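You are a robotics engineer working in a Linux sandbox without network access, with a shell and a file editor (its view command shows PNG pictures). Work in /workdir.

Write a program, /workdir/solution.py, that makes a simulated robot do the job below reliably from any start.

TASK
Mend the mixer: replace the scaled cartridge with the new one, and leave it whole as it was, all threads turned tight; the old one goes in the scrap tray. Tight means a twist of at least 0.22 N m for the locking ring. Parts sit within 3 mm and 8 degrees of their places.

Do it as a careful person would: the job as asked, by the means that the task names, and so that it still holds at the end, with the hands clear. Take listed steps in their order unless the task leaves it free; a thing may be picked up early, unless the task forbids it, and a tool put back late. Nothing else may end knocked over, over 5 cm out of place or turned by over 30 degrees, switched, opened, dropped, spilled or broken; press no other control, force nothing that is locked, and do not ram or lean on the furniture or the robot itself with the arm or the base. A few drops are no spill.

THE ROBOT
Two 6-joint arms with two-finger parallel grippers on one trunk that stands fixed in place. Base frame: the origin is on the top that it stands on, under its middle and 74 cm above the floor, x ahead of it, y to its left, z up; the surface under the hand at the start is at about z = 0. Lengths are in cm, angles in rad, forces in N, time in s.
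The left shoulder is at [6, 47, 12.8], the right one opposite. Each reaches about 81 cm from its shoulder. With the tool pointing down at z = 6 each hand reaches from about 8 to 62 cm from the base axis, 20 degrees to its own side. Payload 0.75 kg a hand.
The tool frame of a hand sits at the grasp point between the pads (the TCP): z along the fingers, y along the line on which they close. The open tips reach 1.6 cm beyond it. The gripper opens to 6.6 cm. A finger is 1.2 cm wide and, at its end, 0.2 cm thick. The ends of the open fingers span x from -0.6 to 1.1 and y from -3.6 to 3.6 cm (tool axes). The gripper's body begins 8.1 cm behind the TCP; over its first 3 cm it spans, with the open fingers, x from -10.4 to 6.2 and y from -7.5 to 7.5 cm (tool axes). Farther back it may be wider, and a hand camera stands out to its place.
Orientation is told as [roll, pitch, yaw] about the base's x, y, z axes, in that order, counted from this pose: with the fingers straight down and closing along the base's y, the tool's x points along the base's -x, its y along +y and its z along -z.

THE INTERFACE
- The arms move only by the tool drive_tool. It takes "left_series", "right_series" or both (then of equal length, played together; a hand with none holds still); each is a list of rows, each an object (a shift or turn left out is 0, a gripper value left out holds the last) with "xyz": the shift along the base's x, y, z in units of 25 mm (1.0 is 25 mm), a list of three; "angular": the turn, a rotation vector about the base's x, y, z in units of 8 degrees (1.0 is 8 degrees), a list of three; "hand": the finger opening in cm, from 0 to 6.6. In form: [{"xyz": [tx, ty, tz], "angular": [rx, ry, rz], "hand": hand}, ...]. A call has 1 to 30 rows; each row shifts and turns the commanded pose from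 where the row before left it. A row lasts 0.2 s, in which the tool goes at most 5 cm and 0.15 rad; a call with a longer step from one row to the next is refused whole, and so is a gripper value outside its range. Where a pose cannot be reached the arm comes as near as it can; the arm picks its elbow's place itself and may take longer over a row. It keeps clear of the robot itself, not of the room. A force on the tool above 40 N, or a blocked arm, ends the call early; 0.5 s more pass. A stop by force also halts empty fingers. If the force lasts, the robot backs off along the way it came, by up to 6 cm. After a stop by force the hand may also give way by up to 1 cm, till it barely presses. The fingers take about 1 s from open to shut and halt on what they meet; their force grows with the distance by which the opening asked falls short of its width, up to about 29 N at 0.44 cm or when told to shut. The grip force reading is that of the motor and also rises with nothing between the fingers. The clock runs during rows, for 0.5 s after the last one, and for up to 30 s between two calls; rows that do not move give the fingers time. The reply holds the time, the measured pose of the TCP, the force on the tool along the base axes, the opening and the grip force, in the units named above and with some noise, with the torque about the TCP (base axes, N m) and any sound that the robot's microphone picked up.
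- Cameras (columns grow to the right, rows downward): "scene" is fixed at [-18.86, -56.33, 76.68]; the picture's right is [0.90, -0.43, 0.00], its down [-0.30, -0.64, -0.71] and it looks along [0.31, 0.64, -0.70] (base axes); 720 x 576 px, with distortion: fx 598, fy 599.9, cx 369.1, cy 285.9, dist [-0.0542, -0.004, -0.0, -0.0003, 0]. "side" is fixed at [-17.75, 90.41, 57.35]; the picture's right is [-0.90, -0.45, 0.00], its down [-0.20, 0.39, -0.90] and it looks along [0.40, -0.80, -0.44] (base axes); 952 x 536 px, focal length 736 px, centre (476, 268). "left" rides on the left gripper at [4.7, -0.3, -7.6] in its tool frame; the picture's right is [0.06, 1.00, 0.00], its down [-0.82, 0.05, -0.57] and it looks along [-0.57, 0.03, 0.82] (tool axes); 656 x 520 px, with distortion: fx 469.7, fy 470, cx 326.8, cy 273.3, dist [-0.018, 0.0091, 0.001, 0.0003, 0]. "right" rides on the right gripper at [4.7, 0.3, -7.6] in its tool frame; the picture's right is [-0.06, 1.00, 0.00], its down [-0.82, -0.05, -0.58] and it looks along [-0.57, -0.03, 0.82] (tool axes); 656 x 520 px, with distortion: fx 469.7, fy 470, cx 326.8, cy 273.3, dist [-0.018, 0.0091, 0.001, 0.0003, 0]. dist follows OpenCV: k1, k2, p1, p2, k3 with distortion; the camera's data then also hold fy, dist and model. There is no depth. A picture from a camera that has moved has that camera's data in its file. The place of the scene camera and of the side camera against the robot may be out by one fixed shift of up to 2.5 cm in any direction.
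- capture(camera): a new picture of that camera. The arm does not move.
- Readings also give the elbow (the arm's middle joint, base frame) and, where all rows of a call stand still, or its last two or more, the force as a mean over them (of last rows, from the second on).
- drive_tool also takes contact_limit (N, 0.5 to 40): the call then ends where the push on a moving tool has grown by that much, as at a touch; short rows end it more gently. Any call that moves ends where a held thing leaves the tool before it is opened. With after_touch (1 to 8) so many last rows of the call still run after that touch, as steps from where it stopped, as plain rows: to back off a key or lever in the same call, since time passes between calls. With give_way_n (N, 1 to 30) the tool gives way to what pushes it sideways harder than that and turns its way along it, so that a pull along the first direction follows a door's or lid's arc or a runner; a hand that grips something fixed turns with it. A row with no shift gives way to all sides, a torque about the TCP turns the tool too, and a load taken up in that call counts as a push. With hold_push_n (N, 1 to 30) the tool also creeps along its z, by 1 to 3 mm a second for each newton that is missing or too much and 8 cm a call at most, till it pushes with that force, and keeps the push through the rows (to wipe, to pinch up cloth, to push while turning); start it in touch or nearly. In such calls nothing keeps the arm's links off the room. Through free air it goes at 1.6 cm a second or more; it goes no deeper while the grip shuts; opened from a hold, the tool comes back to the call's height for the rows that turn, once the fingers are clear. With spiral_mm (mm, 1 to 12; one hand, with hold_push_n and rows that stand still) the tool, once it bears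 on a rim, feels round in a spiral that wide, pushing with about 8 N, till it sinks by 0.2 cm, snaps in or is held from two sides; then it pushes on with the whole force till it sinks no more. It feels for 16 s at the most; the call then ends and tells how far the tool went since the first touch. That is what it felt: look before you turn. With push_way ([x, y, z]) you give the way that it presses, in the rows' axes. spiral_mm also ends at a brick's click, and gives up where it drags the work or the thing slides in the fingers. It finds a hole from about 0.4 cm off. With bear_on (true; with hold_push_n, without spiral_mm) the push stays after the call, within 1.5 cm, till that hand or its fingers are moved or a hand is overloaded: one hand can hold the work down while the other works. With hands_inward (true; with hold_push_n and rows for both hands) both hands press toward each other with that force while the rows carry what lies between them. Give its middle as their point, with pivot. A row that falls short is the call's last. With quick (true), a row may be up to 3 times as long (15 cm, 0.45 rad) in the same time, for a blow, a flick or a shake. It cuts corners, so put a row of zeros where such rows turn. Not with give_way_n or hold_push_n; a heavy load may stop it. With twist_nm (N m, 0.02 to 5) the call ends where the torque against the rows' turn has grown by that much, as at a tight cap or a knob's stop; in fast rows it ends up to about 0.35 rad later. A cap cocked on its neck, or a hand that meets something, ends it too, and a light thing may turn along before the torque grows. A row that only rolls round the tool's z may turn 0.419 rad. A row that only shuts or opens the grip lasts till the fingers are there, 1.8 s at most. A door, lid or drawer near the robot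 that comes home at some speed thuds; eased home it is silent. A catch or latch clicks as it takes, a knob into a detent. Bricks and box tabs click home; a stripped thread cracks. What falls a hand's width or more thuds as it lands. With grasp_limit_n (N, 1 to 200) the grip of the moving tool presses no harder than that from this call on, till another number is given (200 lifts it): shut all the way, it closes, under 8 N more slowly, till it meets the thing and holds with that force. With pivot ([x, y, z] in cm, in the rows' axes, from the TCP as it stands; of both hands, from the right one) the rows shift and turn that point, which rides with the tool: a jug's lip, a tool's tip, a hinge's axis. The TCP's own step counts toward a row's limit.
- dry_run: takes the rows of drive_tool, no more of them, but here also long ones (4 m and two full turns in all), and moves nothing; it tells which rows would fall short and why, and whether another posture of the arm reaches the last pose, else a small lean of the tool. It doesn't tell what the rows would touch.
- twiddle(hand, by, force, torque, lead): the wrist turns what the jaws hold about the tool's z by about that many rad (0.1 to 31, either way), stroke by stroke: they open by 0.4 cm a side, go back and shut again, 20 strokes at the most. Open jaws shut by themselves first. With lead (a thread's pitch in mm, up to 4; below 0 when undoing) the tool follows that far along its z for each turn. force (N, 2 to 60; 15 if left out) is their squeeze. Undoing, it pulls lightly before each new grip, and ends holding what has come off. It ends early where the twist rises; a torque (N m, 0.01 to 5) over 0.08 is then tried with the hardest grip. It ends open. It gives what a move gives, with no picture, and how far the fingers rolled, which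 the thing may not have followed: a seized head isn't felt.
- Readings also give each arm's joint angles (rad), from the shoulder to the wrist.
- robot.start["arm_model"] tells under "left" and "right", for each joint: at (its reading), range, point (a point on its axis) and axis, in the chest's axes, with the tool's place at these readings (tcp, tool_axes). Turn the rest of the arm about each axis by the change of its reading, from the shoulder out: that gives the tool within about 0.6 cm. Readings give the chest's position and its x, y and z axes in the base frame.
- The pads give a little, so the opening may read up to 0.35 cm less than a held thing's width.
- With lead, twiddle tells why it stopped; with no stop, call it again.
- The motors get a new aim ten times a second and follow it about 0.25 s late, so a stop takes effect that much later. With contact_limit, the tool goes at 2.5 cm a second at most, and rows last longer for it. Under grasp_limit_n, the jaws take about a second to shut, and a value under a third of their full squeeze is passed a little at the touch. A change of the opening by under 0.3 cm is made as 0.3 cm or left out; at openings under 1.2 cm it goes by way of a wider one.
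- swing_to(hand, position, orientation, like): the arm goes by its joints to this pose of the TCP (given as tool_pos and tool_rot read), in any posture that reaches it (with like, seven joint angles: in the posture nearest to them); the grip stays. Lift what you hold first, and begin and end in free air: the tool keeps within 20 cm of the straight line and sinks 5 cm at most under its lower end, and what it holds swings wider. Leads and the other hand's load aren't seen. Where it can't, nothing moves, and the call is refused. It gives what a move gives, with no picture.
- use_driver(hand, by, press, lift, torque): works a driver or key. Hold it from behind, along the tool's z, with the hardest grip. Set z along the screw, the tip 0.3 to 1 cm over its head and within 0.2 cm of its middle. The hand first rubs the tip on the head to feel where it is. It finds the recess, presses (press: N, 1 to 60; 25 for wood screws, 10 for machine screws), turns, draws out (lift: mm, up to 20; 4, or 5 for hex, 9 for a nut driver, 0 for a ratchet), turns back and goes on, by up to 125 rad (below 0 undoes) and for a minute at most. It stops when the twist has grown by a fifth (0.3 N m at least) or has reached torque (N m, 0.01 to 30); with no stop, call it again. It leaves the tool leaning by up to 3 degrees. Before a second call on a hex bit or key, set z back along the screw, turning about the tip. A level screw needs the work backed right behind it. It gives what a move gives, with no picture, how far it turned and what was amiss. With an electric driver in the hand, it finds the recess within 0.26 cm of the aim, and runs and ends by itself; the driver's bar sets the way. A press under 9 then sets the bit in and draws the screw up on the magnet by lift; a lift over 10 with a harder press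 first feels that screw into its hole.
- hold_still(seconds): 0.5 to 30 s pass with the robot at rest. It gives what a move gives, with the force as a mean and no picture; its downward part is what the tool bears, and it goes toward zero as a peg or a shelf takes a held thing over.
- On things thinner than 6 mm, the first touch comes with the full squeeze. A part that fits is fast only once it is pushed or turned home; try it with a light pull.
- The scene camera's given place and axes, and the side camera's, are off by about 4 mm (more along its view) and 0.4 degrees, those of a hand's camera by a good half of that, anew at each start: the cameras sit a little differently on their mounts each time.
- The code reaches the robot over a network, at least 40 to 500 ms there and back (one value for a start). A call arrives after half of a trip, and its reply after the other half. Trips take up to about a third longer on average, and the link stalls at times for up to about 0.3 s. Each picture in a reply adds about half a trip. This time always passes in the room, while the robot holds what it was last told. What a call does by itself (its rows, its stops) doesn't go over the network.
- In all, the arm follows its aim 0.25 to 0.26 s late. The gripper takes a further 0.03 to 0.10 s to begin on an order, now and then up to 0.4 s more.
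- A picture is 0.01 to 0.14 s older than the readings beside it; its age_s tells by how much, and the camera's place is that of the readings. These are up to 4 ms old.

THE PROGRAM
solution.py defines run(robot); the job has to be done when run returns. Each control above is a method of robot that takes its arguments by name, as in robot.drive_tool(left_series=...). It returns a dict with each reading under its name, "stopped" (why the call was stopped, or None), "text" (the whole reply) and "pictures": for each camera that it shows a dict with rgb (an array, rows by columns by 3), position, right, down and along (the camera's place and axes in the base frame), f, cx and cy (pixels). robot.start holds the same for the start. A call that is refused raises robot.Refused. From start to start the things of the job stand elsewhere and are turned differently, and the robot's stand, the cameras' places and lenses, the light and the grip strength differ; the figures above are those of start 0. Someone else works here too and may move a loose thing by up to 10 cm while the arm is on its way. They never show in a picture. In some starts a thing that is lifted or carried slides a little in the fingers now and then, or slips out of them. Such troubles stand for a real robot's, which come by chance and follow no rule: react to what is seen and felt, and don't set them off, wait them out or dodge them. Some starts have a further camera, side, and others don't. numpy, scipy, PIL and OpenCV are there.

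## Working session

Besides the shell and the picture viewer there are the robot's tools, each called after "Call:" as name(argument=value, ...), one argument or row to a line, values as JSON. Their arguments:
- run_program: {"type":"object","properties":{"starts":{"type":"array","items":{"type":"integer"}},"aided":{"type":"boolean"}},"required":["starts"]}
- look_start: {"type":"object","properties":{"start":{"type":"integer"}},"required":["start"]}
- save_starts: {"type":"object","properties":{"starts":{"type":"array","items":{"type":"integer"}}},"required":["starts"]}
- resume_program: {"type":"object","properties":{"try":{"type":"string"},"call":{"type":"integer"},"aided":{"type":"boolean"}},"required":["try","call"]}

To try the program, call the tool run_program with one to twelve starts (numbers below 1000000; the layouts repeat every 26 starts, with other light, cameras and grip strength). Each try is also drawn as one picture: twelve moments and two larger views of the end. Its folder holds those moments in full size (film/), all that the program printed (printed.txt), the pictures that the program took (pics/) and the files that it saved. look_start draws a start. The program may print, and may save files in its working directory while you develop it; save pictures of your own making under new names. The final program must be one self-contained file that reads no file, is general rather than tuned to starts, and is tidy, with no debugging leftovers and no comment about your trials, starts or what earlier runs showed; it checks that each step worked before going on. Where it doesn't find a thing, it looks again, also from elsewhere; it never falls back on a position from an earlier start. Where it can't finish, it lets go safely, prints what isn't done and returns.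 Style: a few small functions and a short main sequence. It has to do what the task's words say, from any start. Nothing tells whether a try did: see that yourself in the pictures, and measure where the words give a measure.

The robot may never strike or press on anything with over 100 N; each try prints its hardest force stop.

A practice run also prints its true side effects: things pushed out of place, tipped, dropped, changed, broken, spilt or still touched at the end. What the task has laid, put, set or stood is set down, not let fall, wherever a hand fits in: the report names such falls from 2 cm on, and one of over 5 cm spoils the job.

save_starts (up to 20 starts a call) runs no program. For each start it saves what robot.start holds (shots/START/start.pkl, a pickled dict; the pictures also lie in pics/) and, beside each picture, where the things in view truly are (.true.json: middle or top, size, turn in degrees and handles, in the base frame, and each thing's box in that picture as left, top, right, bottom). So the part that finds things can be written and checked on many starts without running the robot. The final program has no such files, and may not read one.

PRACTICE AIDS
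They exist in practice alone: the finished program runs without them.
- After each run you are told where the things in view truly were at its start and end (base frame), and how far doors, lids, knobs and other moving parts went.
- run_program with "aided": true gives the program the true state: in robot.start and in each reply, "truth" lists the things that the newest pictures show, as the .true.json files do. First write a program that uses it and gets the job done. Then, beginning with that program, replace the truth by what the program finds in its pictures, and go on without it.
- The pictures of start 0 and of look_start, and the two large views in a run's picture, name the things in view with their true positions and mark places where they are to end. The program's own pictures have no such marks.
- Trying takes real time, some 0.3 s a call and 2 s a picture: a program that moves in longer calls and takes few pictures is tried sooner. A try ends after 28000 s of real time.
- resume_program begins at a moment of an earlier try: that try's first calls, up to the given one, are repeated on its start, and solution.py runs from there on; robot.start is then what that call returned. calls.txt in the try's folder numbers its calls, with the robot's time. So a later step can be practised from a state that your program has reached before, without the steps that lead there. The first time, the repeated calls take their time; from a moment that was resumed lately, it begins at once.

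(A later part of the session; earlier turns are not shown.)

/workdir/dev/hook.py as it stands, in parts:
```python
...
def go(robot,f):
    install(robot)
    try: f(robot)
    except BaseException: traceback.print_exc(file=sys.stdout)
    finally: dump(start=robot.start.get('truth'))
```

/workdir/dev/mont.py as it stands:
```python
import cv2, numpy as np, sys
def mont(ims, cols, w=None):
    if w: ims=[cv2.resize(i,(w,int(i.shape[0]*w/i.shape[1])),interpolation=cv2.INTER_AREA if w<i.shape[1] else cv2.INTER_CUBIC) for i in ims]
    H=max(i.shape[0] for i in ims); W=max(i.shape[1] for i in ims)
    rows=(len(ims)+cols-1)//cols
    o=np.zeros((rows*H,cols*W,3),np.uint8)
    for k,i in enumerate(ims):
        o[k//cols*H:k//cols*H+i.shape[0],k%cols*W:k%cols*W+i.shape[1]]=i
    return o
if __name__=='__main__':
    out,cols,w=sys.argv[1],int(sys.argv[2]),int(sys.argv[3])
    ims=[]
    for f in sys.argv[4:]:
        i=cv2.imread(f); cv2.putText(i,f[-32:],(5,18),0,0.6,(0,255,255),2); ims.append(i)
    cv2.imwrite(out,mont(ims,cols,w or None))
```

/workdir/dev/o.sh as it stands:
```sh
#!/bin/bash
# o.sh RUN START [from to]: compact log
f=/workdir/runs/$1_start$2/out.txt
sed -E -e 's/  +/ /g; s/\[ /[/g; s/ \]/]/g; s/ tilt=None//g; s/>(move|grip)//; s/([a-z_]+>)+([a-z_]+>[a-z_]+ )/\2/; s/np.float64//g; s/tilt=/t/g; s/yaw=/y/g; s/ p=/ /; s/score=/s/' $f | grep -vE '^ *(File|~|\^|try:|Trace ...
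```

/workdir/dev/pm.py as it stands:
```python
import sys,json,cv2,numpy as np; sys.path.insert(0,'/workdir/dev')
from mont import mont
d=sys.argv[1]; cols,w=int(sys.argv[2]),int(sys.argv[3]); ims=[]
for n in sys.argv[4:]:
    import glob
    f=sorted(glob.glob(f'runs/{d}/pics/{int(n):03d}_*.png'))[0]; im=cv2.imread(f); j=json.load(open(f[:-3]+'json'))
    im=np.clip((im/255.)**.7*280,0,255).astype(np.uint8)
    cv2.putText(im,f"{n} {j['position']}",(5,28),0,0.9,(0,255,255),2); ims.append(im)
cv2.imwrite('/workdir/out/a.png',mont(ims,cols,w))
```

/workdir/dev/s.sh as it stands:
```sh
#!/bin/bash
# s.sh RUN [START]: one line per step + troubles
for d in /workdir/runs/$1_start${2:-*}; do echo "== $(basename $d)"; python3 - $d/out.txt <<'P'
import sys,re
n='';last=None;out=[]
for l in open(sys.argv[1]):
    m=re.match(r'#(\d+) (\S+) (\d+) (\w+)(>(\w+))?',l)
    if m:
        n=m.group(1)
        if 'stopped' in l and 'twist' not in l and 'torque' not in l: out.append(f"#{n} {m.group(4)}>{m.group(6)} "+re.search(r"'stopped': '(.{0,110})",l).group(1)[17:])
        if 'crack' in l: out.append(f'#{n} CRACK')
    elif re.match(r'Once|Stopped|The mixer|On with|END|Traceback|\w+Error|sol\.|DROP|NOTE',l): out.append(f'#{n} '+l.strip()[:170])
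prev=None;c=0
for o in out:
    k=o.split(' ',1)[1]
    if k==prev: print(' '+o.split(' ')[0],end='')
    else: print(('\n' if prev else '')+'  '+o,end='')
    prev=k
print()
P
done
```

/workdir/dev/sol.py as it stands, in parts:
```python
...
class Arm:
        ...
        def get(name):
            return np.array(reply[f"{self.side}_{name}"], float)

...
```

View /workdir/out/a.png

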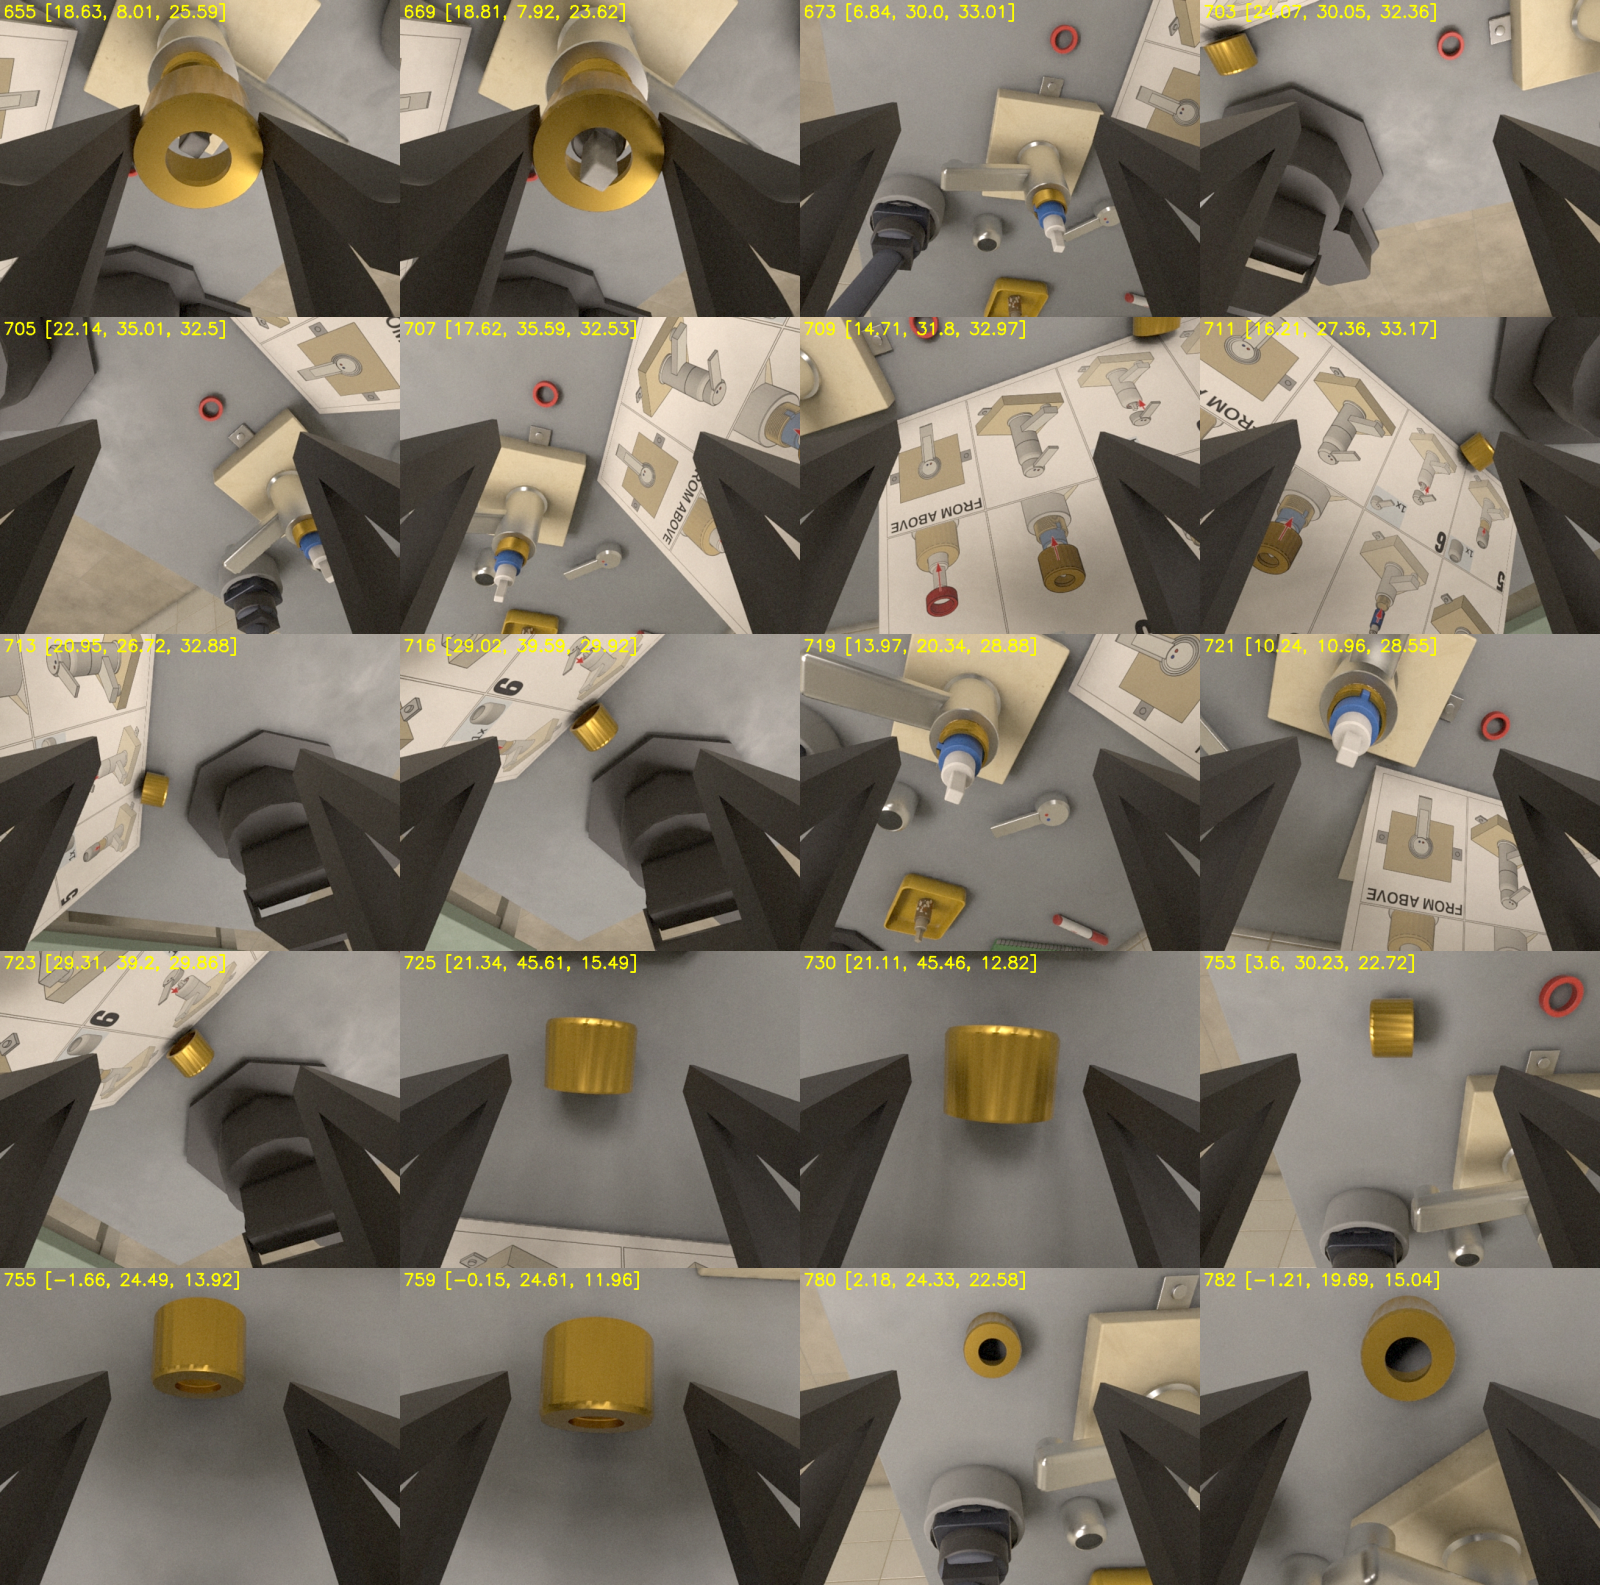

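```bash
cd /workdir; cp solution.py solution_v5.py; cat > solution.py <<'E'
import sys; sys.path.insert(0,'/workdir/dev')
import hook, sol
def run(robot): hook.go(robot, sol.run)
E
grep -n "CELLS\b" src/*.py | head -5; cat src/d_vision.py
```

```text
src/d_vision.py:4:CELLS = grid(60, 0.5)
src/d_vision.py:12:    """The row and the column of CELLS at these points."""
src/d_vision.py:13:    x, y, _ = np.moveaxis(np.clip(np.rint(2 * (points - CELLS[0, 0])), 0, len(CELLS) - 1).astype(int), -1, 0)
src/d_vision.py:198:    yellow = sample(view.tint(YELLOW), view.project(CELLS + UP * 1.6)) > 1
src/d_vision.py:199:    regions, count = label(binary_opening(yellow & (norm(CELLS, axis=2) > 9), np.ones((2, 2))))
# ---------------------------------------------------------------- seeing

SEEN = 0.66  # the least share of a part's outline that shows in a true find
CELLS = grid(60, 0.5)


def camera_pose(picture):
    return frame(picture["position"], [picture[axis] for axis in ("right", "down", "along")])


def cell_of(points):
    """The row and the column of CELLS at these points."""
    x, y, _ = np.moveaxis(np.clip(np.rint(2 * (points - CELLS[0, 0])), 0, len(CELLS) - 1).astype(int), -1, 0)
    return y, x


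def sample(image, pixels):
    """The image's values at these pixels, zero outside of it."""
    count = pixels.size // 2
    table = np.resize(pixels.astype(np.float32), (count // 256 + 1, 256, 2))
    values = cv2.remap(image, table, None, cv2.INTER_LINEAR).reshape((-1,) + image.shape[2:])
    return values[:count].reshape(pixels.shape[:-1] + image.shape[2:])


class View:
    """A picture from a hand's camera, placed by the calibration of its arm."""

    def __init__(self, arm, picture, q, opening):
        self.arm, self.q, self.opening, self.rgb = arm, q, opening, picture["rgb"]
        self.focal = np.array([picture["f"], picture.get("fy", picture["f"])])
        self.centre = np.array([picture["cx"], picture["cy"]])
        self.distortion = np.array(picture.get("dist", np.zeros(5)), float)
        self.place()

    def place(self):
        self.tool = self.arm.tool_at(self.q)
        self.camera = self.tool @ self.arm.mount @ pose(self.arm.error[6:9], self.arm.error[9:12])
        self.eye = self.camera[:3, 3]

    def project(self, points):
        local = (points - self.eye) @ self.camera[:3, :3]
        x, y = np.clip(np.moveaxis(local[..., :2] / np.maximum(local[..., 2:], 1e-6), -1, 0), -1.1, 1.1)
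        k1, k2, p1, p2, k3 = self.distortion
        r = x * x + y * y
        scale = 1 + r * (k1 + r * (k2 + r * k3)) + 2 * (p1 * y + p2 * x)
        return np.stack([x * scale + p2 * r, y * scale + p1 * r], -1) * self.focal + self.centre

    def at_height(self, pixels, z):
        flat = cv2.undistortPoints(((pixels - self.centre) / self.focal)[:, None], np.eye(3), self.distortion)
        rays = np.c_[flat[:, 0], np.ones(len(flat))] @ self.camera[:3, :3].T
        return self.eye + rays * (z - self.eye[2]) / rays[:, 2:]

    def colours(self, blur=1.0):
        return cv2.GaussianBlur(self.rgb.astype(np.float32), (0, 0), blur)

    def tint(self, colour):
        """How strongly each pixel leans to this colour."""
        image = self.colours()
        return image @ np.float32(colour) / (image.sum(2) + 30)

    def shows(self, points):
        """Whether these points are in the picture, and behind neither the fingers nor the mixer."""
        pixels = self.project(points)
        column, row = np.moveaxis(pixels - self.centre, -1, 0)
        between_fingers = (row < -125) | (abs(column) < 21 * self.opening - 10 + 0.35 * np.maximum(0, row + 60))
        shown = between_fingers & ((pixels > 2) & (pixels < np.array(self.rgb.shape[1::-1]) - 3)).all(-1)
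        low = shown & (points[..., 2] < 9)
        shown[low] = ~hidden_by_mixer(self, points[low])
        return shown & ((norm(points[..., :2], axis=-1) > 1.6) | (points[..., 2] > OLD.mouth))

    def edges(self, blur):
        """For each pixel a vector as long as its edge is strong, at twice the angle of that edge."""
        image = cv2.GaussianBlur(np.sqrt(self.rgb.astype(np.float32)), (0, 0), blur)
        gx, gy = (cv2.Sobel(image, -1, *order) * blur for order in ((1, 0), (0, 1)))
        power = (gx * gx + gy * gy).sum(2, keepdims=True)
        return np.dstack([(gy * gy - gx * gx).sum(2), -2 * (gx * gy).sum(2)]) / (power + 1) ** 0.75


def score_of(find):
    """A find is a pose, a score and perhaps the view that showed it."""
    return find[1]


def match(view, edges, shape, T, moves, gap=0.2):
    """For each small move from T: how strong the edges along the outline are, and what share of it they support."""
    points, ways = shape.outline(apply(inv(T), view.eye), gap)
    pixels = view.project(apply(T, points))
    spacing = gap * view.focal[0] / norm(T[:3, 3] - view.eye)
    weights = 1 / np.exp(-(cdist(pixels, pixels) / (0.6 * spacing)) ** 2).sum(1)  # bits that coincide count once
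    shown = weights * view.shows(apply(T, points))
    weights = shown / max(shown.sum(), 0.6 * weights.sum())
    run = view.project(apply(T, points + 0.02 * ways)) - pixels
    angle = 2 * np.arctan2(run[:, 1], run[:, 0])
    turns = Rotation.from_rotvec(moves[:, 3:]).as_matrix().transpose(0, 2, 1)
    moved = apply(T, (points - shape.middle) @ turns + shape.middle + moves[:, None, :3])
    strength = (sample(edges, view.project(moved)) * np.c_[np.cos(angle), np.sin(angle)]).sum(2)
    return strength @ weights, np.clip(strength / 1.3, 0, 1) @ weights


def refine(view, shape, T, shift=0.2, rise=0.2, tilt=0.02, turn=0.06):
    """The pose near T, by about so much, in which the shape fits the picture best, and the share of it that shows."""
    spread = np.array([shift, shift, rise, tilt, tilt, turn if len(shape.boxes) else 0])
    if abs(T[2, 2]) < 0.5:
        spread = np.array([rise, shift, shift, turn, tilt, 5 * spread[5]])
    random, mean, scatter = np.random.default_rng(0), np.zeros(6), np.eye(6)
    for blur, rounds in ((3, 3), (2, 3), (1.2, 6)):
        edges = view.edges(blur)
        for _ in range(rounds):
            tries = random.multivariate_normal(mean, scatter, 400)
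            scores, shares = match(view, edges, shape, shape.moved(T, mean * spread), (tries - mean) * spread)
            best = tries[np.argsort(scores - 0.01 * (tries ** 2).sum(1))[-40:]]
            mean, scatter = best.mean(0), 1.3 * np.cov(best.T)
    return shape.moved(T, mean * spread), shares[scores.argmax()]


def resting_poses(part, by_block):
    """The ways in which a part may stand, lie or, by the block, be propped up; a round one keeps its yaw."""
    shape, yaws = part.shape, np.arange(0, 360, 12)
    if shape is LEVER:
        ways = list(product((0, 180), (0, -40, 30) if by_block else (0,), yaws))
    else:
        ways = [(0, 90, yaw) for yaw in yaws] + [(0, 0, yaw) for yaw in yaws[:8 if shape is CARTRIDGE else 1:2]]
        ways += [(0, 180, 0)] * (shape in (DOME, NUT))
    turns = Rotation.from_euler("xyz", ways, degrees=True).as_rotvec()
    return [shape.resting(upright(ORIGIN, yaw_of(part.pose)) @ pose(turn=turn)) for turn in turns]


def on_table(view, part, places):
    """The likeliest poses of a part that rests on one of these places."""
    shape, edges = part.shape, view.edges(3)
    signs = norm(edges, axis=2) > 0.8 if part.colour is None else view.tint(part.colour) > 1
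    middles = places + shape.middle
    apart = sample(distance_transform_edt(~signs).astype(np.float32), view.project(middles))
    likely = view.shows(middles) & (apart < 500 / norm(middles - view.eye, axis=1))
    places, found = places[likely], []
    patches = np.round(places[:, :2] / 5) @ [1, 1000]
    for group in (places[patches == patch] for patch in np.unique(patches)):
        for rest in resting_poses(part, by_block=norm(group[0]) < 14):
            moves = np.c_[(group - group.mean(0)) @ rest[:3, :3], np.zeros_like(group)]
            scores = np.multiply(*match(view, edges, shape, pose(group.mean(0)) @ rest, moves, 0.4))
            found.append((pose(group[scores.argmax()]) @ rest, scores.max()))
    return [T for T, _ in sorted(found, key=score_of)[-6:]]


def doubt(view, part, T):
    """How much the colours inside its outline speak against a part in this pose, from 0 to 1."""
    body = [circle(0.85 * part.shape.radius_at(z), z, 12) for z in part.shape.height * np.array([0.3, 0.45, 0.6])]
    pixels = view.project(apply(T, body))
    own = part.colour is None or (sample(view.tint(part.colour), pixels) > 1).mean() > 0.15
    foreign = [(sample(view.tint(colour), pixels) > 1.5).mean() for colour in (RED, BRASS) if colour is not part.colour]
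    if not own or max(foreign) > 0.3:
        return 1
    if part is SHROUD and abs(T[2, 2]) < 0.5:  # on its side it looks like any corner, but for its sheen
        sheen = np.median(abs(np.diff(np.log(sample(view.colours().sum(2), pixels) + 10))))
        return 0.1 if sheen > 0.055 else 0.25
    return 0


def locate(bench, view, part, near, reach):
    """The pose of a part that rests within reach of a place, and the share of its outline that shows."""
    fits = []
    for T in on_table(view, part, bench.places_for(part, near, reach)):
        propped = 0.1 < abs(T[2, 2]) < 0.95
        fits.append(refine(view, part.shape, T, *(0.3, 0.5, 0.15, 0.12) if propped else (0.2, 0.1, 0.005, 0.12)))
    if norm(near[:2]) < 3:
        fits.append(refine(view, part.shape, pose(UP * part.seat), 0.12, 0.3))
        if score_of(fits[-1]) < SEEN:
            heights = np.arange(part.seat + 0.5, max(part.mouth, 17 * (part.shape is not CARTRIDGE)) + 0.6)
            perched = [refine(view, part.shape, pose(UP * z), 0.3, 0.5, 0.15, 0.3) for z in heights]
            fits += [(T, 0.9 * share) for T, share in perched]
    fits = [(T, share - doubt(view, part, T)) for T, share in fits if not 6 < T[2, 3] < part.seat - 0.4]
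    axis = part.pose[:2, 2]  # of a lying part, whose ends may look alike
    return max(fits, key=lambda fit: fit[1] + 0.04 * fit[0][:2, 2] @ axis, default=(part.pose, 0))


def lug_pose(view, T):
    """The cartridge's pose, known but for quarter turns, if its lug shows in outline."""
    tip = np.array([(-1.46, y, z) for y in np.linspace(-0.3, 0.3, 7) for z in (1.7, 2)])
    root = tip + [0.16, 0, 0]
    for quarter in range(4):
        guess = turned(T, quarter * QUARTER)
        eye = apply(inv(guess), view.eye)
        clear = ~BARREL.hides(root, eye) & ~BARREL.hides(root, 2 * root - eye)
        if (clear & (sample(view.tint(BLUE), view.project(apply(guess, tip))) > 1.2)).sum() > 2:
            return guess
    return None


def hidden_by_mixer(view, points):
    """Whether the mixer's body, spout or lever is in the way between each of these points and the camera."""
    x, y, z = (points[..., None, :] + (view.eye - points)[..., None, :] * np.linspace(0, 1, 60)[:, None]).T
    spout, lever = (x > -11.5) & (z > 5) & (z < 10), (x > -8.6) & (z > 15.4) & HANDLE.mounted
    return ((z < 18) & ((spout | lever) & (x < 0) & (abs(y) < 1.9) | (np.hypot(x, y) < 2.9))).any(0).T


def tray_depth(view):
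    """How far each cell lies inside the scrap tray, as far as that shows."""
    yellow = sample(view.tint(YELLOW), view.project(CELLS + UP * 1.6)) > 1
    regions, count = label(binary_opening(yellow & (norm(CELLS, axis=2) > 9), np.ones((2, 2))))
    depths = [np.zeros(regions.shape)]
    for region in (np.uint8(regions == number) for number in range(1, count + 1)):
        if region.sum() > 100:
            filled = cv2.fillConvexPoly(region, cv2.convexHull(cv2.findNonZero(region)), 1)
            depths.append(distance_transform_edt(filled, 0.5))
    return max(depths, key=np.max)


def find_dots(view, z):
    """The pixels of the handle's red and blue dot, if these show at about this height."""
    red, green, blue = np.moveaxis(view.colours(), 2, 0)
    total = red + green + blue + 30
    blobs = []
    for mask in ((red - np.maximum(green, blue)) / total > 0.17, (blue - red) / total > 0.1):
        _, _, stats, centres = cv2.connectedComponentsWithStats(mask.astype(np.uint8))
        blobs.append(list(zip(centres[1:], stats[1:, 4])))
    for hot, hot_area in blobs[0]:
        for cold, cold_area in blobs[1]:
            pair = np.array([hot, cold])
            sized = all(0.05 < area / norm(hot - cold) ** 2 < 0.6 for area in (hot_area, cold_area))
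            if sized and 0.55 < norm(np.subtract(*view.at_height(pair, z))) < 1.05:
                return pair
    return None


def handle_pose(view, dots, z):
    hot, cold = view.at_height(dots, z)
    return upright((hot + cold) / 2, np.arctan2(cold[0] - hot[0], hot[1] - cold[1])) @ pose(-DOTS.mean(0))


def block_edges(view, reach):
    """Points on the wooden block's outline, the pixels where that edge shows, and its normals there."""
    (a, b, height), along = BLOCK, np.linspace(-0.85, 0.85, 24)[:, None]
    sides = np.array([[a, 0, 0], [-a, 0, 0], [0, b, 0], [0, -b, 0]])
    points = np.vstack([side + along * sides[2 * (side[0] != 0)] + UP * height * (side @ (view.eye - side) < 0)
                        for side in sides])
    outward = np.repeat(0.1 * np.sign(sides), len(along), 0)
    pixels = view.project(points)
    normals = (view.project(points + np.cross(UP, outward)) - pixels)[:, ::-1] * [1, -1]
    normals *= np.sign(np.sum(normals * (view.project(points + outward) - pixels), 1, keepdims=True))
    normals /= norm(normals, axis=1, keepdims=True) + 1e-9
    colours = view.colours(0.8)
    hue = 400 * colours @ np.float32([0.7, 0.3, -1]) / (colours.sum(2) + 30)  # blind to shade, but coarse
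    wood, offsets = hue if reach > 3 else colours @ np.float32([1, 0.3, -1.1]), np.arange(-reach, reach + 0.1, 0.25)
    lines = pixels[:, None] + normals[:, None] * offsets[:, None]
    drop = sample(wood, lines - normals[:, None]) - sample(wood, lines + normals[:, None])
    best = drop.argmax(1)
    pixels = pixels + normals * offsets[best, None]
    lit = sample(colours.mean(2), pixels[:, None] + normals[:, None] * np.arange(-6, 7, 3)[:, None]).min(1) > 35
    good = (drop.max(1) > 8) & (abs(offsets[best]) < reach) & lit & ~hidden_by_mixer(view, points)
    return points[good], pixels[good], normals[good]


def calibrate(arm, views):
    """Fits the errors of the arm and its camera, and the place of the base, to views of the whole mixer."""
    spread = np.r_[[0.035] * 6, [0.2] * 3, [0.005] * 3, 3, 3, 0.1]
    first, points = arm.error.copy(), DOTS + UP * HANDLE.seat
    dots = [find_dots(view, points[0, 2]) for view in views]

    def misfit(error, edges):
        arm.error = error
        errors = [(error - first) / spread]
        for view, pair, edge in zip(views, dots, edges):
            view.place()
            if pair is not None:
                errors.append(1.5 * (view.project(points) - pair).ravel())
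            if edge:
                errors.append(0.5 * np.sum((view.project(edge[0]) - edge[1]) * edge[2], 1))
        return np.concatenate(errors)

    for reach in (0, 30, 15, 6, 3):
        edges = [reach and block_edges(view, reach) for view in views]
        fit = least_squares(misfit, arm.error, args=(edges,), loss="soft_l1", f_scale=1.5, x_scale=spread, max_nfev=15)
        errors = misfit(fit.x, edges)
    if len(errors) < 120 or np.median(abs(errors)) > 0.7:
        raise Failure(f"the {arm.side} camera does not see the mixer well enough to work by")
```

Call:
run_program(
  starts=[23],
  aided=true,
)

```text
start 23: the program ran to its end; ended at 950 s after 663 calls; force stops 0; side effects: none; picture: runs/034_start23/film.png
truly, at the start (base frame, cm): new cartridge middle [19.2, -5.5, 3.3], turned 49.0 degrees; mixer shroud middle [16.0, 12.0, 13.0], turned -90.0 degrees; mixer handle middle [13.0, 12.0, 16.5], turned -90.0 degrees; scrap top [20.0, -23.0, 0.4], turned -94.0 degrees; mixer leaflet middle [32.8, 37.2, 13.3], turned -87.0 degrees; notebook middle [47.0, -36.0, 0.7], turned -82.0 degrees; scrap tray middle [20.0, -23.0, 1.4], turned -94.0 degrees
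truly, at the end (base frame, cm): new cartridge middle [15.8, 12.0, 13.5], turned -93.0 degrees; mixer shroud middle [16.0, 12.0, 13.0], turned -90.0 degrees; mixer handle middle [13.0, 12.0, 16.5], turned -91.0 degrees; scaled cartridge middle [20.1, -22.2, 3.7], turned -38.0 degrees; scrap top [20.0, -23.0, 0.4], turned -94.0 degrees; mixer leaflet middle [32.8, 37.2, 13.3], turned -87.0 degrees; scrap tray middle [20.0, -23.0, 1.4], turned -94.0 degrees; notebook middle [47.0, -36.0, 0.7], turned -82.0 degrees; marker pen middle [49.0, -21.0, 0.9], turned -15.0 degrees
```

```bash
cd /workdir; dev/s.sh 034 23; W=210 dev/o.sh 034 23 | grep -v ">push\|>steer\|VIEW" | grep -n -i "slip\|slid\|Once" | head
```

```text
== 034_start23
  #662 The mixer is mended.
  #663 END real 629 calls 663
```

```bash
cd /workdir; ls runs/033_start23/pics | grep png | sed 's/_.*//' | uniq | tr '\n' ' '; echo; awk '$2>600 && $2<960' runs/033_start23/calls.txt | awk '{printf "%s:%s%s ", $1,$2,($4=="capture"?"C":"")}' | cut -c1-3500
```

```text
000 005 007 010 012 014 017 019 021 024 026 029 031 034 036 039 041 044 048 050 053 055 057 060 062 065 068 072 1026 102 104 107 113 145 148 150 156 184 186 188 194 282 285 288 291 296 324 326 329 334 350 367 369 372 375 377 379 385 394 418 421 423 428 436 513 515 517 519 521 524 526 528 530 532 538 554 556 558 560 562 564 566 569 571 573 579 636 655 669 673 675 677 679 681 683 685 687 689 691 694 696 698 700 703 705 707 709 711 713 716 719 721 723 725 730 753 755 759 780 782 789 796 870 873 875 880 887 908 910 912 918 925 940 977 979 981 988 995 
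385:600.4 386:601.2 387:601.3C 388:602.3 389:603.1 390:603.9 391:605.1 392:606.1 393:612.7 394:614.1 395:614.2C 396:615.2 397:616.0 398:616.8 399:617.6 400:618.4 401:619.2 402:620.0 403:620.8 404:621.6 405:622.4 406:623.2 407:624.0 408:624.8 409:625.6 410:626.4 411:627.2 412:628.0 413:628.8 414:629.6 415:630.4 416:631.4 417:638.0 418:642.2 419:643.2 420:644.0 421:645.2 422:648.8 423:652.5 424:656.1 425:657.1 426:663.7 427:667.7 428:669.2 429:670.0 430:671.6 431:675.2 432:678.8 433:682.4 434:683.4 435:690.1 436:694.1 437:695.3 438:696.1 439:697.3 440:700.9 441:704.5 442:708.0 443:709.0 444:715.6 445:719.6 446:720.5 447:721.2 448:722.0 449:722.9 450:724.7 451:725.5 452:727.1 453:730.7 454:734.7 455:735.5 456:736.3 457:737.2 458:738.0 459:739.3 460:740.1 461:740.9 462:741.7 463:742.5 464:743.2 465:744.0 466:746.2 467:750.1 468:750.2C 469:757.8 470:757.9C 471:760.9 472:761.0C 473:763.8 474:763.9C 475:766.7 476:766.8C 477:769.7 478:769.8C 479:772.6 480:772.7C 481:788.0 482:788.1C 483:791.6 484:791.6C 485:796.5 486:796.6C 487:797.6 488:798.4 489:799.2 490:800.0 491:800.8 492:801.1C 493:802.1 494:803.0 495:803.8 496:805.0 497:806.0 498:812.5 499:814.1 500:814.9 501:815.7 502:816.5 503:817.5 504:824.1 505:825.9 506:829.8 507:829.9C 508:837.8 509:837.9C 510:840.9 511:841.0C 512:843.9 513:844.0C 514:846.8 515:846.9C 516:849.8 517:849.9C 518:852.8 519:852.9C 520:868.0 521:868.2C 522:871.3 523:871.4C 524:876.3 525:876.4C 526:877.4 527:878.2 528:879.0 529:879.8 530:880.7 531:880.8C 532:881.8 533:882.6 534:883.4 535:884.2 536:885.0 537:885.8 538:886.6 539:888.3 540:889.3 541:895.9 542:897.7 543:898.5 544:899.3 545:900.5 546:907.1 547:911.3 548:912.1 549:912.9 550:913.7 551:914.5 552:915.5 553:922.2 554:926.4 555:927.2 556:928.0 557:928.8 558:929.6 559:930.6 560:937.2 561:941.4 562:942.3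 563:943.0 564:943.9 565:944.6 566:945.6 567:952.2 568:956.4 569:957.2 570:958.4 
```

```bash
cd /workdir; python3 dev/pm.py 033_start23 4 400 421 423 428 436 513 515 519 528 530 532 538 554 556 560 569 571 573 579 636 655
```

```text
(no output)
```

View /workdir/out/a.png

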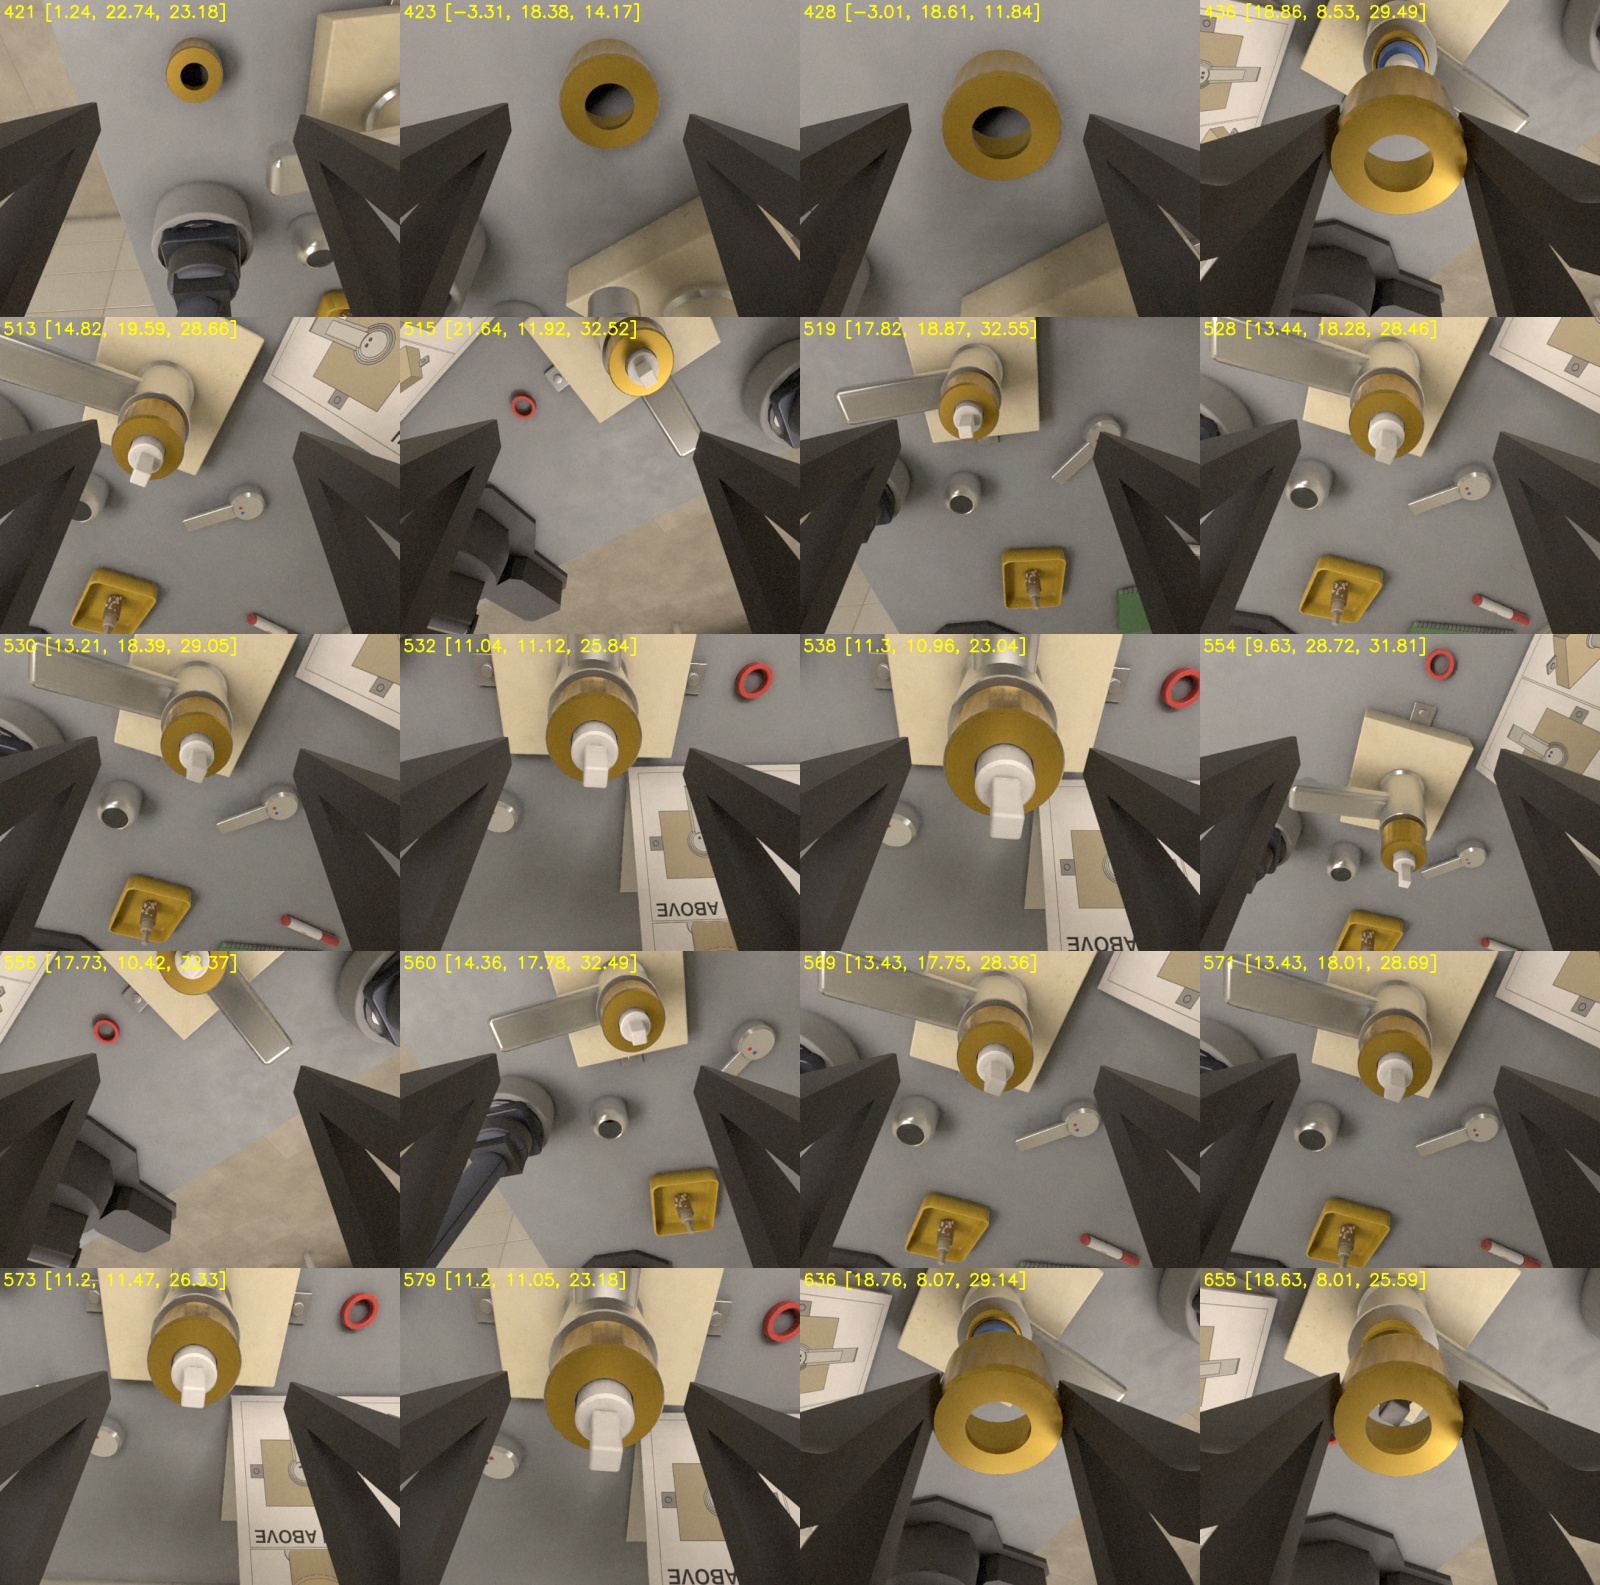

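```bash
cd /workdir; cat > solution.py <<'E'
def run(robot):
    s=robot.start
    print(s['text'][:1500])
    for o in s.get('truth') or []:
        if 'ring' in o['name'] or 'new' in o['name']: print(o)
E
```

```text
(no output)
```

Call:
resume_program(
  try="033_start23",
  call=454,
  aided=true,
)

```text
start 23: the program ran to its end; ended at 735 s after 0 calls; force stops 0; side effects: mx ring is still touched; picture: runs/035_start23/film.png
truly, at the start (base frame, cm): new cartridge middle [19.2, -5.5, 3.3], turned 49.0 degrees; mixer shroud middle [16.0, 12.0, 13.0], turned -90.0 degrees; mixer handle middle [13.0, 12.0, 16.5], turned -90.0 degrees; scrap top [20.0, -23.0, 0.4], turned -94.0 degrees; mixer leaflet middle [32.8, 37.2, 13.3], turned -87.0 degrees; notebook middle [47.0, -36.0, 0.7], turned -82.0 degrees; scrap tray middle [20.0, -23.0, 1.4], turned -94.0 degrees
truly, at the end (base frame, cm): new cartridge middle [15.8, 12.0, 13.5], turned -92.0 degrees; heat limiter middle [15.9, 25.3, 0.5], turned 0.0 degrees; locking ring middle [16.0, 12.0, 12.6], turned 146.0 degrees; mixer shroud middle [11.8, -3.0, 2.2], turned -90.0 degrees; mixer handle middle [27.4, 0.8, 1.2], turned -45.0 degrees; scaled cartridge middle [19.9, -22.8, 3.7], turned -38.0 degrees; scrap top [20.0, -23.0, 0.4], turned -94.0 degrees; mixer leaflet middle [32.8, 37.2, 13.3], turned -87.0 degrees; scrap tray middle [20.0, -23.0, 1.4], turned -94.0 degrees; notebook middle [47.0, -36.0, 0.7], turned -82.0 degrees; marker pen middle [49.0, -21.0, 0.9], turned -15.0 degrees
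t: 734.7
left_tool_pos: [15.66, 12.9, 13.66]
left_tool_rot: [-0.042, 0.019, -1.572]
left_wrist_force: [-0.8, 5.6, 4.2]
left_torque: [-0.13, -0.15, -0.27]
left_gripper_width: 3.57
left_grip_force: 27.4
left_joint angles: [1.274, 0.049, 0.0, 1.822, 0.037, 1.304, -0.309]
left_elbow: [8.18, 39.9, 42.51]
right_tool_pos: [15.35, -28.75, 29.45]
right_tool_rot: [0.009, -0.019, 1.588]
right_wrist_force: [0.6, -0.2, -0.1]
right_torque: [-0.02, -0.01, 0.04]
right_gripper_width: 6.56
right_grip_force: 0.1
right_joint angles: [1.08, -0.489, 0.0, 1.812, 0.017, 1.806, -0.504]
right_elbow: [1.8, -54.79, 42.09]
left joints allow a turn about the tool's z of: [2.618, -3.316]
chest position: [-0.01, -0.0, 12.8]
chest axes: [[1.0, 0.0, 0.0], [0.0, 1.0, 0.0], [0.0, 0.0, 1.0]]
stopped in row 11 (left hand): the torque grew by the amount asked; the commanded pose is now the measured one
{'name': 'new cartridge', 'centre': [15.8, 12.0, 13.5], 'size': [2.5, 2.8, 6.6], 'yaw': -92.0, 'tilt': 0, 'foot_top_z': [10.2, 16.8]}
```

```bash
cd /workdir; cat > solution.py <<'E'
def run(robot):
    s=robot.start
    print('\n'.join(l for l in s['text'].split('\n') if not l.startswith(('right','chest','left_elbow','left joints'))))
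E
```

```text
(no output)
```

Call:
resume_program(
  try="033_start23",
  call=453,
  aided=true,
)

```text
start 23: the program ran to its end; ended at 731 s after 0 calls; force stops 0; side effects: mx ring is still touched; picture: runs/036_start23/film.png
truly, at the start (base frame, cm): new cartridge middle [19.2, -5.5, 3.3], turned 49.0 degrees; mixer shroud middle [16.0, 12.0, 13.0], turned -90.0 degrees; mixer handle middle [13.0, 12.0, 16.5], turned -90.0 degrees; scrap top [20.0, -23.0, 0.4], turned -94.0 degrees; mixer leaflet middle [32.8, 37.2, 13.3], turned -87.0 degrees; notebook middle [47.0, -36.0, 0.7], turned -82.0 degrees; scrap tray middle [20.0, -23.0, 1.4], turned -94.0 degrees
truly, at the end (base frame, cm): new cartridge middle [15.8, 12.0, 13.5], turned -92.0 degrees; heat limiter middle [15.9, 25.3, 0.5], turned 0.0 degrees; locking ring middle [16.0, 12.0, 12.6], turned 166.0 degrees; mixer shroud middle [11.8, -3.0, 2.2], turned -90.0 degrees; mixer handle middle [27.4, 0.8, 1.2], turned -45.0 degrees; scaled cartridge middle [19.9, -22.8, 3.7], turned -38.0 degrees; scrap top [20.0, -23.0, 0.4], turned -94.0 degrees; scrap tray middle [20.0, -23.0, 1.4], turned -94.0 degrees; mixer leaflet middle [32.8, 37.2, 13.3], turned -87.0 degrees; notebook middle [47.0, -36.0, 0.7], turned -82.0 degrees; marker pen middle [49.0, -21.0, 0.9], turned -15.0 degrees
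t: 730.7
left_tool_pos: [15.56, 11.82, 13.66]
left_tool_rot: [-0.029, 0.021, -0.489]
left_wrist_force: [1.9, -2.9, 0.3]
left_torque: [-0.07, 0.11, 0.21]
left_gripper_width: 3.88
left_grip_force: 30.5
left_joint angles: [1.285, 0.056, 0.0, 1.812, 0.038, 1.267, 0.784]
```

```bash
cd /workdir; cat dev/chk.py; W=230 dev/o.sh 034 23 | grep "screw_down" | grep -v ">push\|>steer\|VIEW" | sed 's/refit>put_on>screw_down>//' | tail -32
```

```text
import glob,re,sys
for f in sorted(sum((glob.glob(f'/workdir/runs/{r}_start*/out.txt') for r in sys.argv[1:]),[])):
    last={};fm=(0,'');tz=[];run=None;puts=0
    for l in open(f):
        if ' T: ' in l:
            for o in l.split(' T: ')[1].split('|'):
                m=re.match(r'\s*(\w+) \[([^\]]*)\] yaw=(-?\d+) tilt=(\w+)',o)
                if m: last[m.group(1)]=([float(x) for x in m.group(2).split()],int(m.group(3)),m.group(4))
        m=re.search(r' (\S+) p=.* F=\[([^\]]*)\] Tz=([-0-9.]+)',l)
        if m:
            F=[float(x) for x in m.group(2).split()]; n=sum(x*x for x in F)**.5
            if n>fm[0]: fm=(round(n),'>'.join(m.group(1).split('>')[-4:-1]))
            if 'tighten' in m.group(1): tz.append(float(m.group(3)))
            if 'screw_down>roll' in m.group(1) and run is None: run=float(m.group(3))
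        if 'VIEW' in l and 'check_hold' in l: puts+=1
    print(f.split('/')[-2],'ring',last.get('ring'),'lim',last.get('limiter'),'net',round(max(tz)-run,2) if tz else None,'puts',puts,'Fmax',fm)
#422 l 638 screw_down>regrip [-0.13 0.16 13.71] t[0.6 1.2] y-1 F=[-0.9 4.2 -0.7] Tz=0.15 w=5.41 
#430 l 649 screw_down>roll [-0.18 -0.21 13.98] t[-0.4 -0.9] y68 F=[0.4 -7.3 1.3] Tz=0.15 w=3.88 foot=[-0.04 -0.04 11.66] T: ring [0. 0. 11.6] y-113 t0
#431 l 652 screw_down>roll [-0.38 0.35 13.9] t[-0.8 0.3] y-33 F=[-1.6 -1.7 4.4] Tz=0.18 w=3.88 foot=[-0.24 0.17 11.59] T: ring [0. 0. 11.6] y146 t0
#432 l 656 screw_down>roll [0.21 0.36 13.88] t[-0.3 -0.1] y-134 F=[0. 1.8 1.3] Tz=0.11 w=3.88 foot=[-0.03 0.22 11.57] T: ring [0. 0. 11.5] y45 t0
#433 l 660 screw_down>roll [0.14 -0.14 13.88] t[-0. -1.3] y125 F=[-0.4 -3.1 0.1] Tz=0.13 w=3.88 foot=[0.05 0.06 11.57] T: ring [0. 0. 11.5] y-56 t0
#434 l 661 screw_down>regrip [0.11 -0.05 13.87] t[-0.2 -0.9] y125 F=[1. -2.2 -1.4] Tz=0.01 w=5.37 
#441 l 677 screw_down>roll [-0.16 -0.03 13.97] t[-0.3 -0.8] y68 F=[1. -4.9 6.1] Tz=0.14 w=3.88 foot=[-0.05 -0.01 11.56] T: ring [0. 0. 11.5] y-73 t0
#442 l 681 screw_down>roll [-0.23 0.27 13.93] t[-0.2 -0.3] y-33 F=[-0.9 1.1 6.5] Tz=0.18 w=3.88 foot=[-0.21 0.13 11.52] T: ring [0. 0. 11.5] y-174 t0
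#443 l 684 screw_down>roll [0.07 0.28 13.91] t[0. -0.6] y-134 F=[-0.7 3.6 2.9] Tz=0.12 w=3.88 foot=[-0.06 0.25 11.5] T: ring [0. 0. 11.4] y86 t0
#444 l 688 screw_down>roll [0.04 -0.01 13.89] t[-0. -1.3] y125 F=[0.7 1.7 0.1] Tz=0.13 w=3.88 foot=[0.06 0.07 11.48] T: ring [0. 0. 11.4] y-14 t0
#445 l 689 screw_down>regrip [0.02 0. 13.89] t[-0. -1.3] y125 F=[-0.3 1.2 0.] Tz=0.04 w=5.37 
#450 l 703 screw_down>roll [-0.09 0.08 13.89] t[-0.2 -0.8] y68 F=[0. 0. 4.7] Tz=0.07 w=3.91 foot=[-0.03 -0.02 11.47] T: ring [0. 0. 11.4] y-31 t0
#451 l 706 screw_down>roll [-0.11 0.16 13.86] t[-0.1 -0.6] y-33 F=[-1.2 4. 2.3] Tz=0.18 w=3.91 foot=[-0.19 0.09 11.43] T: ring [0. 0. 11.3] y-132 t0
#452 l 710 screw_down>roll [-0.01 0.17 13.81] t[-0.2 -0.7] y-134 F=[0.3 0.3 6.2] Tz=0.12 w=3.91 foot=[-0.05 0.23 11.39] T: ring [0. 0. 11.3] y128 t0
#453 l 714 screw_down>roll [-0.04 0.1 13.79] t[-0.2 -0.9] y125 F=[-0.9 2. -0.5] Tz=0.08 w=3.91 foot=[0.05 0.07 11.37] T: ring [0. 0. 11.2] y26 t0
#454 l 715 screw_down>regrip [-0.06 0.12 13.79] t[-0.2 -0.9] y125 F=[-0.9 3.3 -0.7] Tz=0.06 w=5.41 
#459 l 729 screw_down>roll [-0.13 -0.07 13.77] t[-0.1 -1.1] y69 F=[-1.1 -0.7 0.9] Tz=0.12 w=3.91 foot=[-0.04 -0.02 11.35] T: ring [0. 0. 11.2] y10 t0
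#460 l 733 screw_down>roll [-0.24 0.24 13.71] t[-0.3 -0.5] y-33 F=[-1.3 3.4 6.1] Tz=0.12 w=3.91 foot=[-0.18 0.1 11.29] T: ring [0. 0. 11.2] y-92 t0
#461 l 735 screw_down>roll [-0.17 0.51 13.7] t[-0.4 0.] y-72 F=[0.2 3.7 1.] Tz=-0.32 w=3.84 foot=[-0.21 0.37 11.27] {'stopped': 'stopped in row 7 (left hand): the torque grew by the amount asked; the commanded pose is now the meas
#462 l 736 screw_down>tighten [-0.18 0.52 13.7] t[-0.5 0.1] y-72 F=[-0.6 1.4 1.] Tz=0.03 w=3.84 foot=[-0.22 0.39 11.27] 
#463 l 736 screw_down>tighten [-0.18 0.55 13.7] t[-0.4 0.2] y-73 F=[-1. 2.6 0.9] Tz=0.32 w=3.84 foot=[-0.21 0.42 11.28] 
#464 l 737 screw_down>tighten [-0.19 0.58 13.68] t[-0.4 0.2] y-74 F=[-1.9 3.3 0.9] Tz=0.35 w=3.84 foot=[-0.23 0.45 11.26] 
#465 l 738 screw_down>tighten [-0.18 0.61 13.67] t[-0.6 0.2] y-75 F=[-1.3 0.2 5.5] Tz=0.4 w=3.81 foot=[-0.23 0.49 11.25] 
#466 l 739 screw_down>tighten [-0.18 0.63 13.68] t[-0.5 0.3] y-76 F=[-1.2 2.3 5.1] Tz=0.41 w=3.81 foot=[-0.23 0.51 11.25] T: ring [0. 0. 11.2] y-130 t0
#467 l 740 screw_down>tighten [-0.17 0.66 13.69] t[-0.6 0.3] y-77 F=[-0.9 0.8 4.5] Tz=0.48 w=3.81 foot=[-0.22 0.54 11.26] 
#468 l 740 screw_down>tighten [-0.17 0.66 13.69] t[-0.5 0.4] y-77 F=[-0.2 4.8 3.7] Tz=-0.34 w=3.81 foot=[-0.21 0.55 11.27] 
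```

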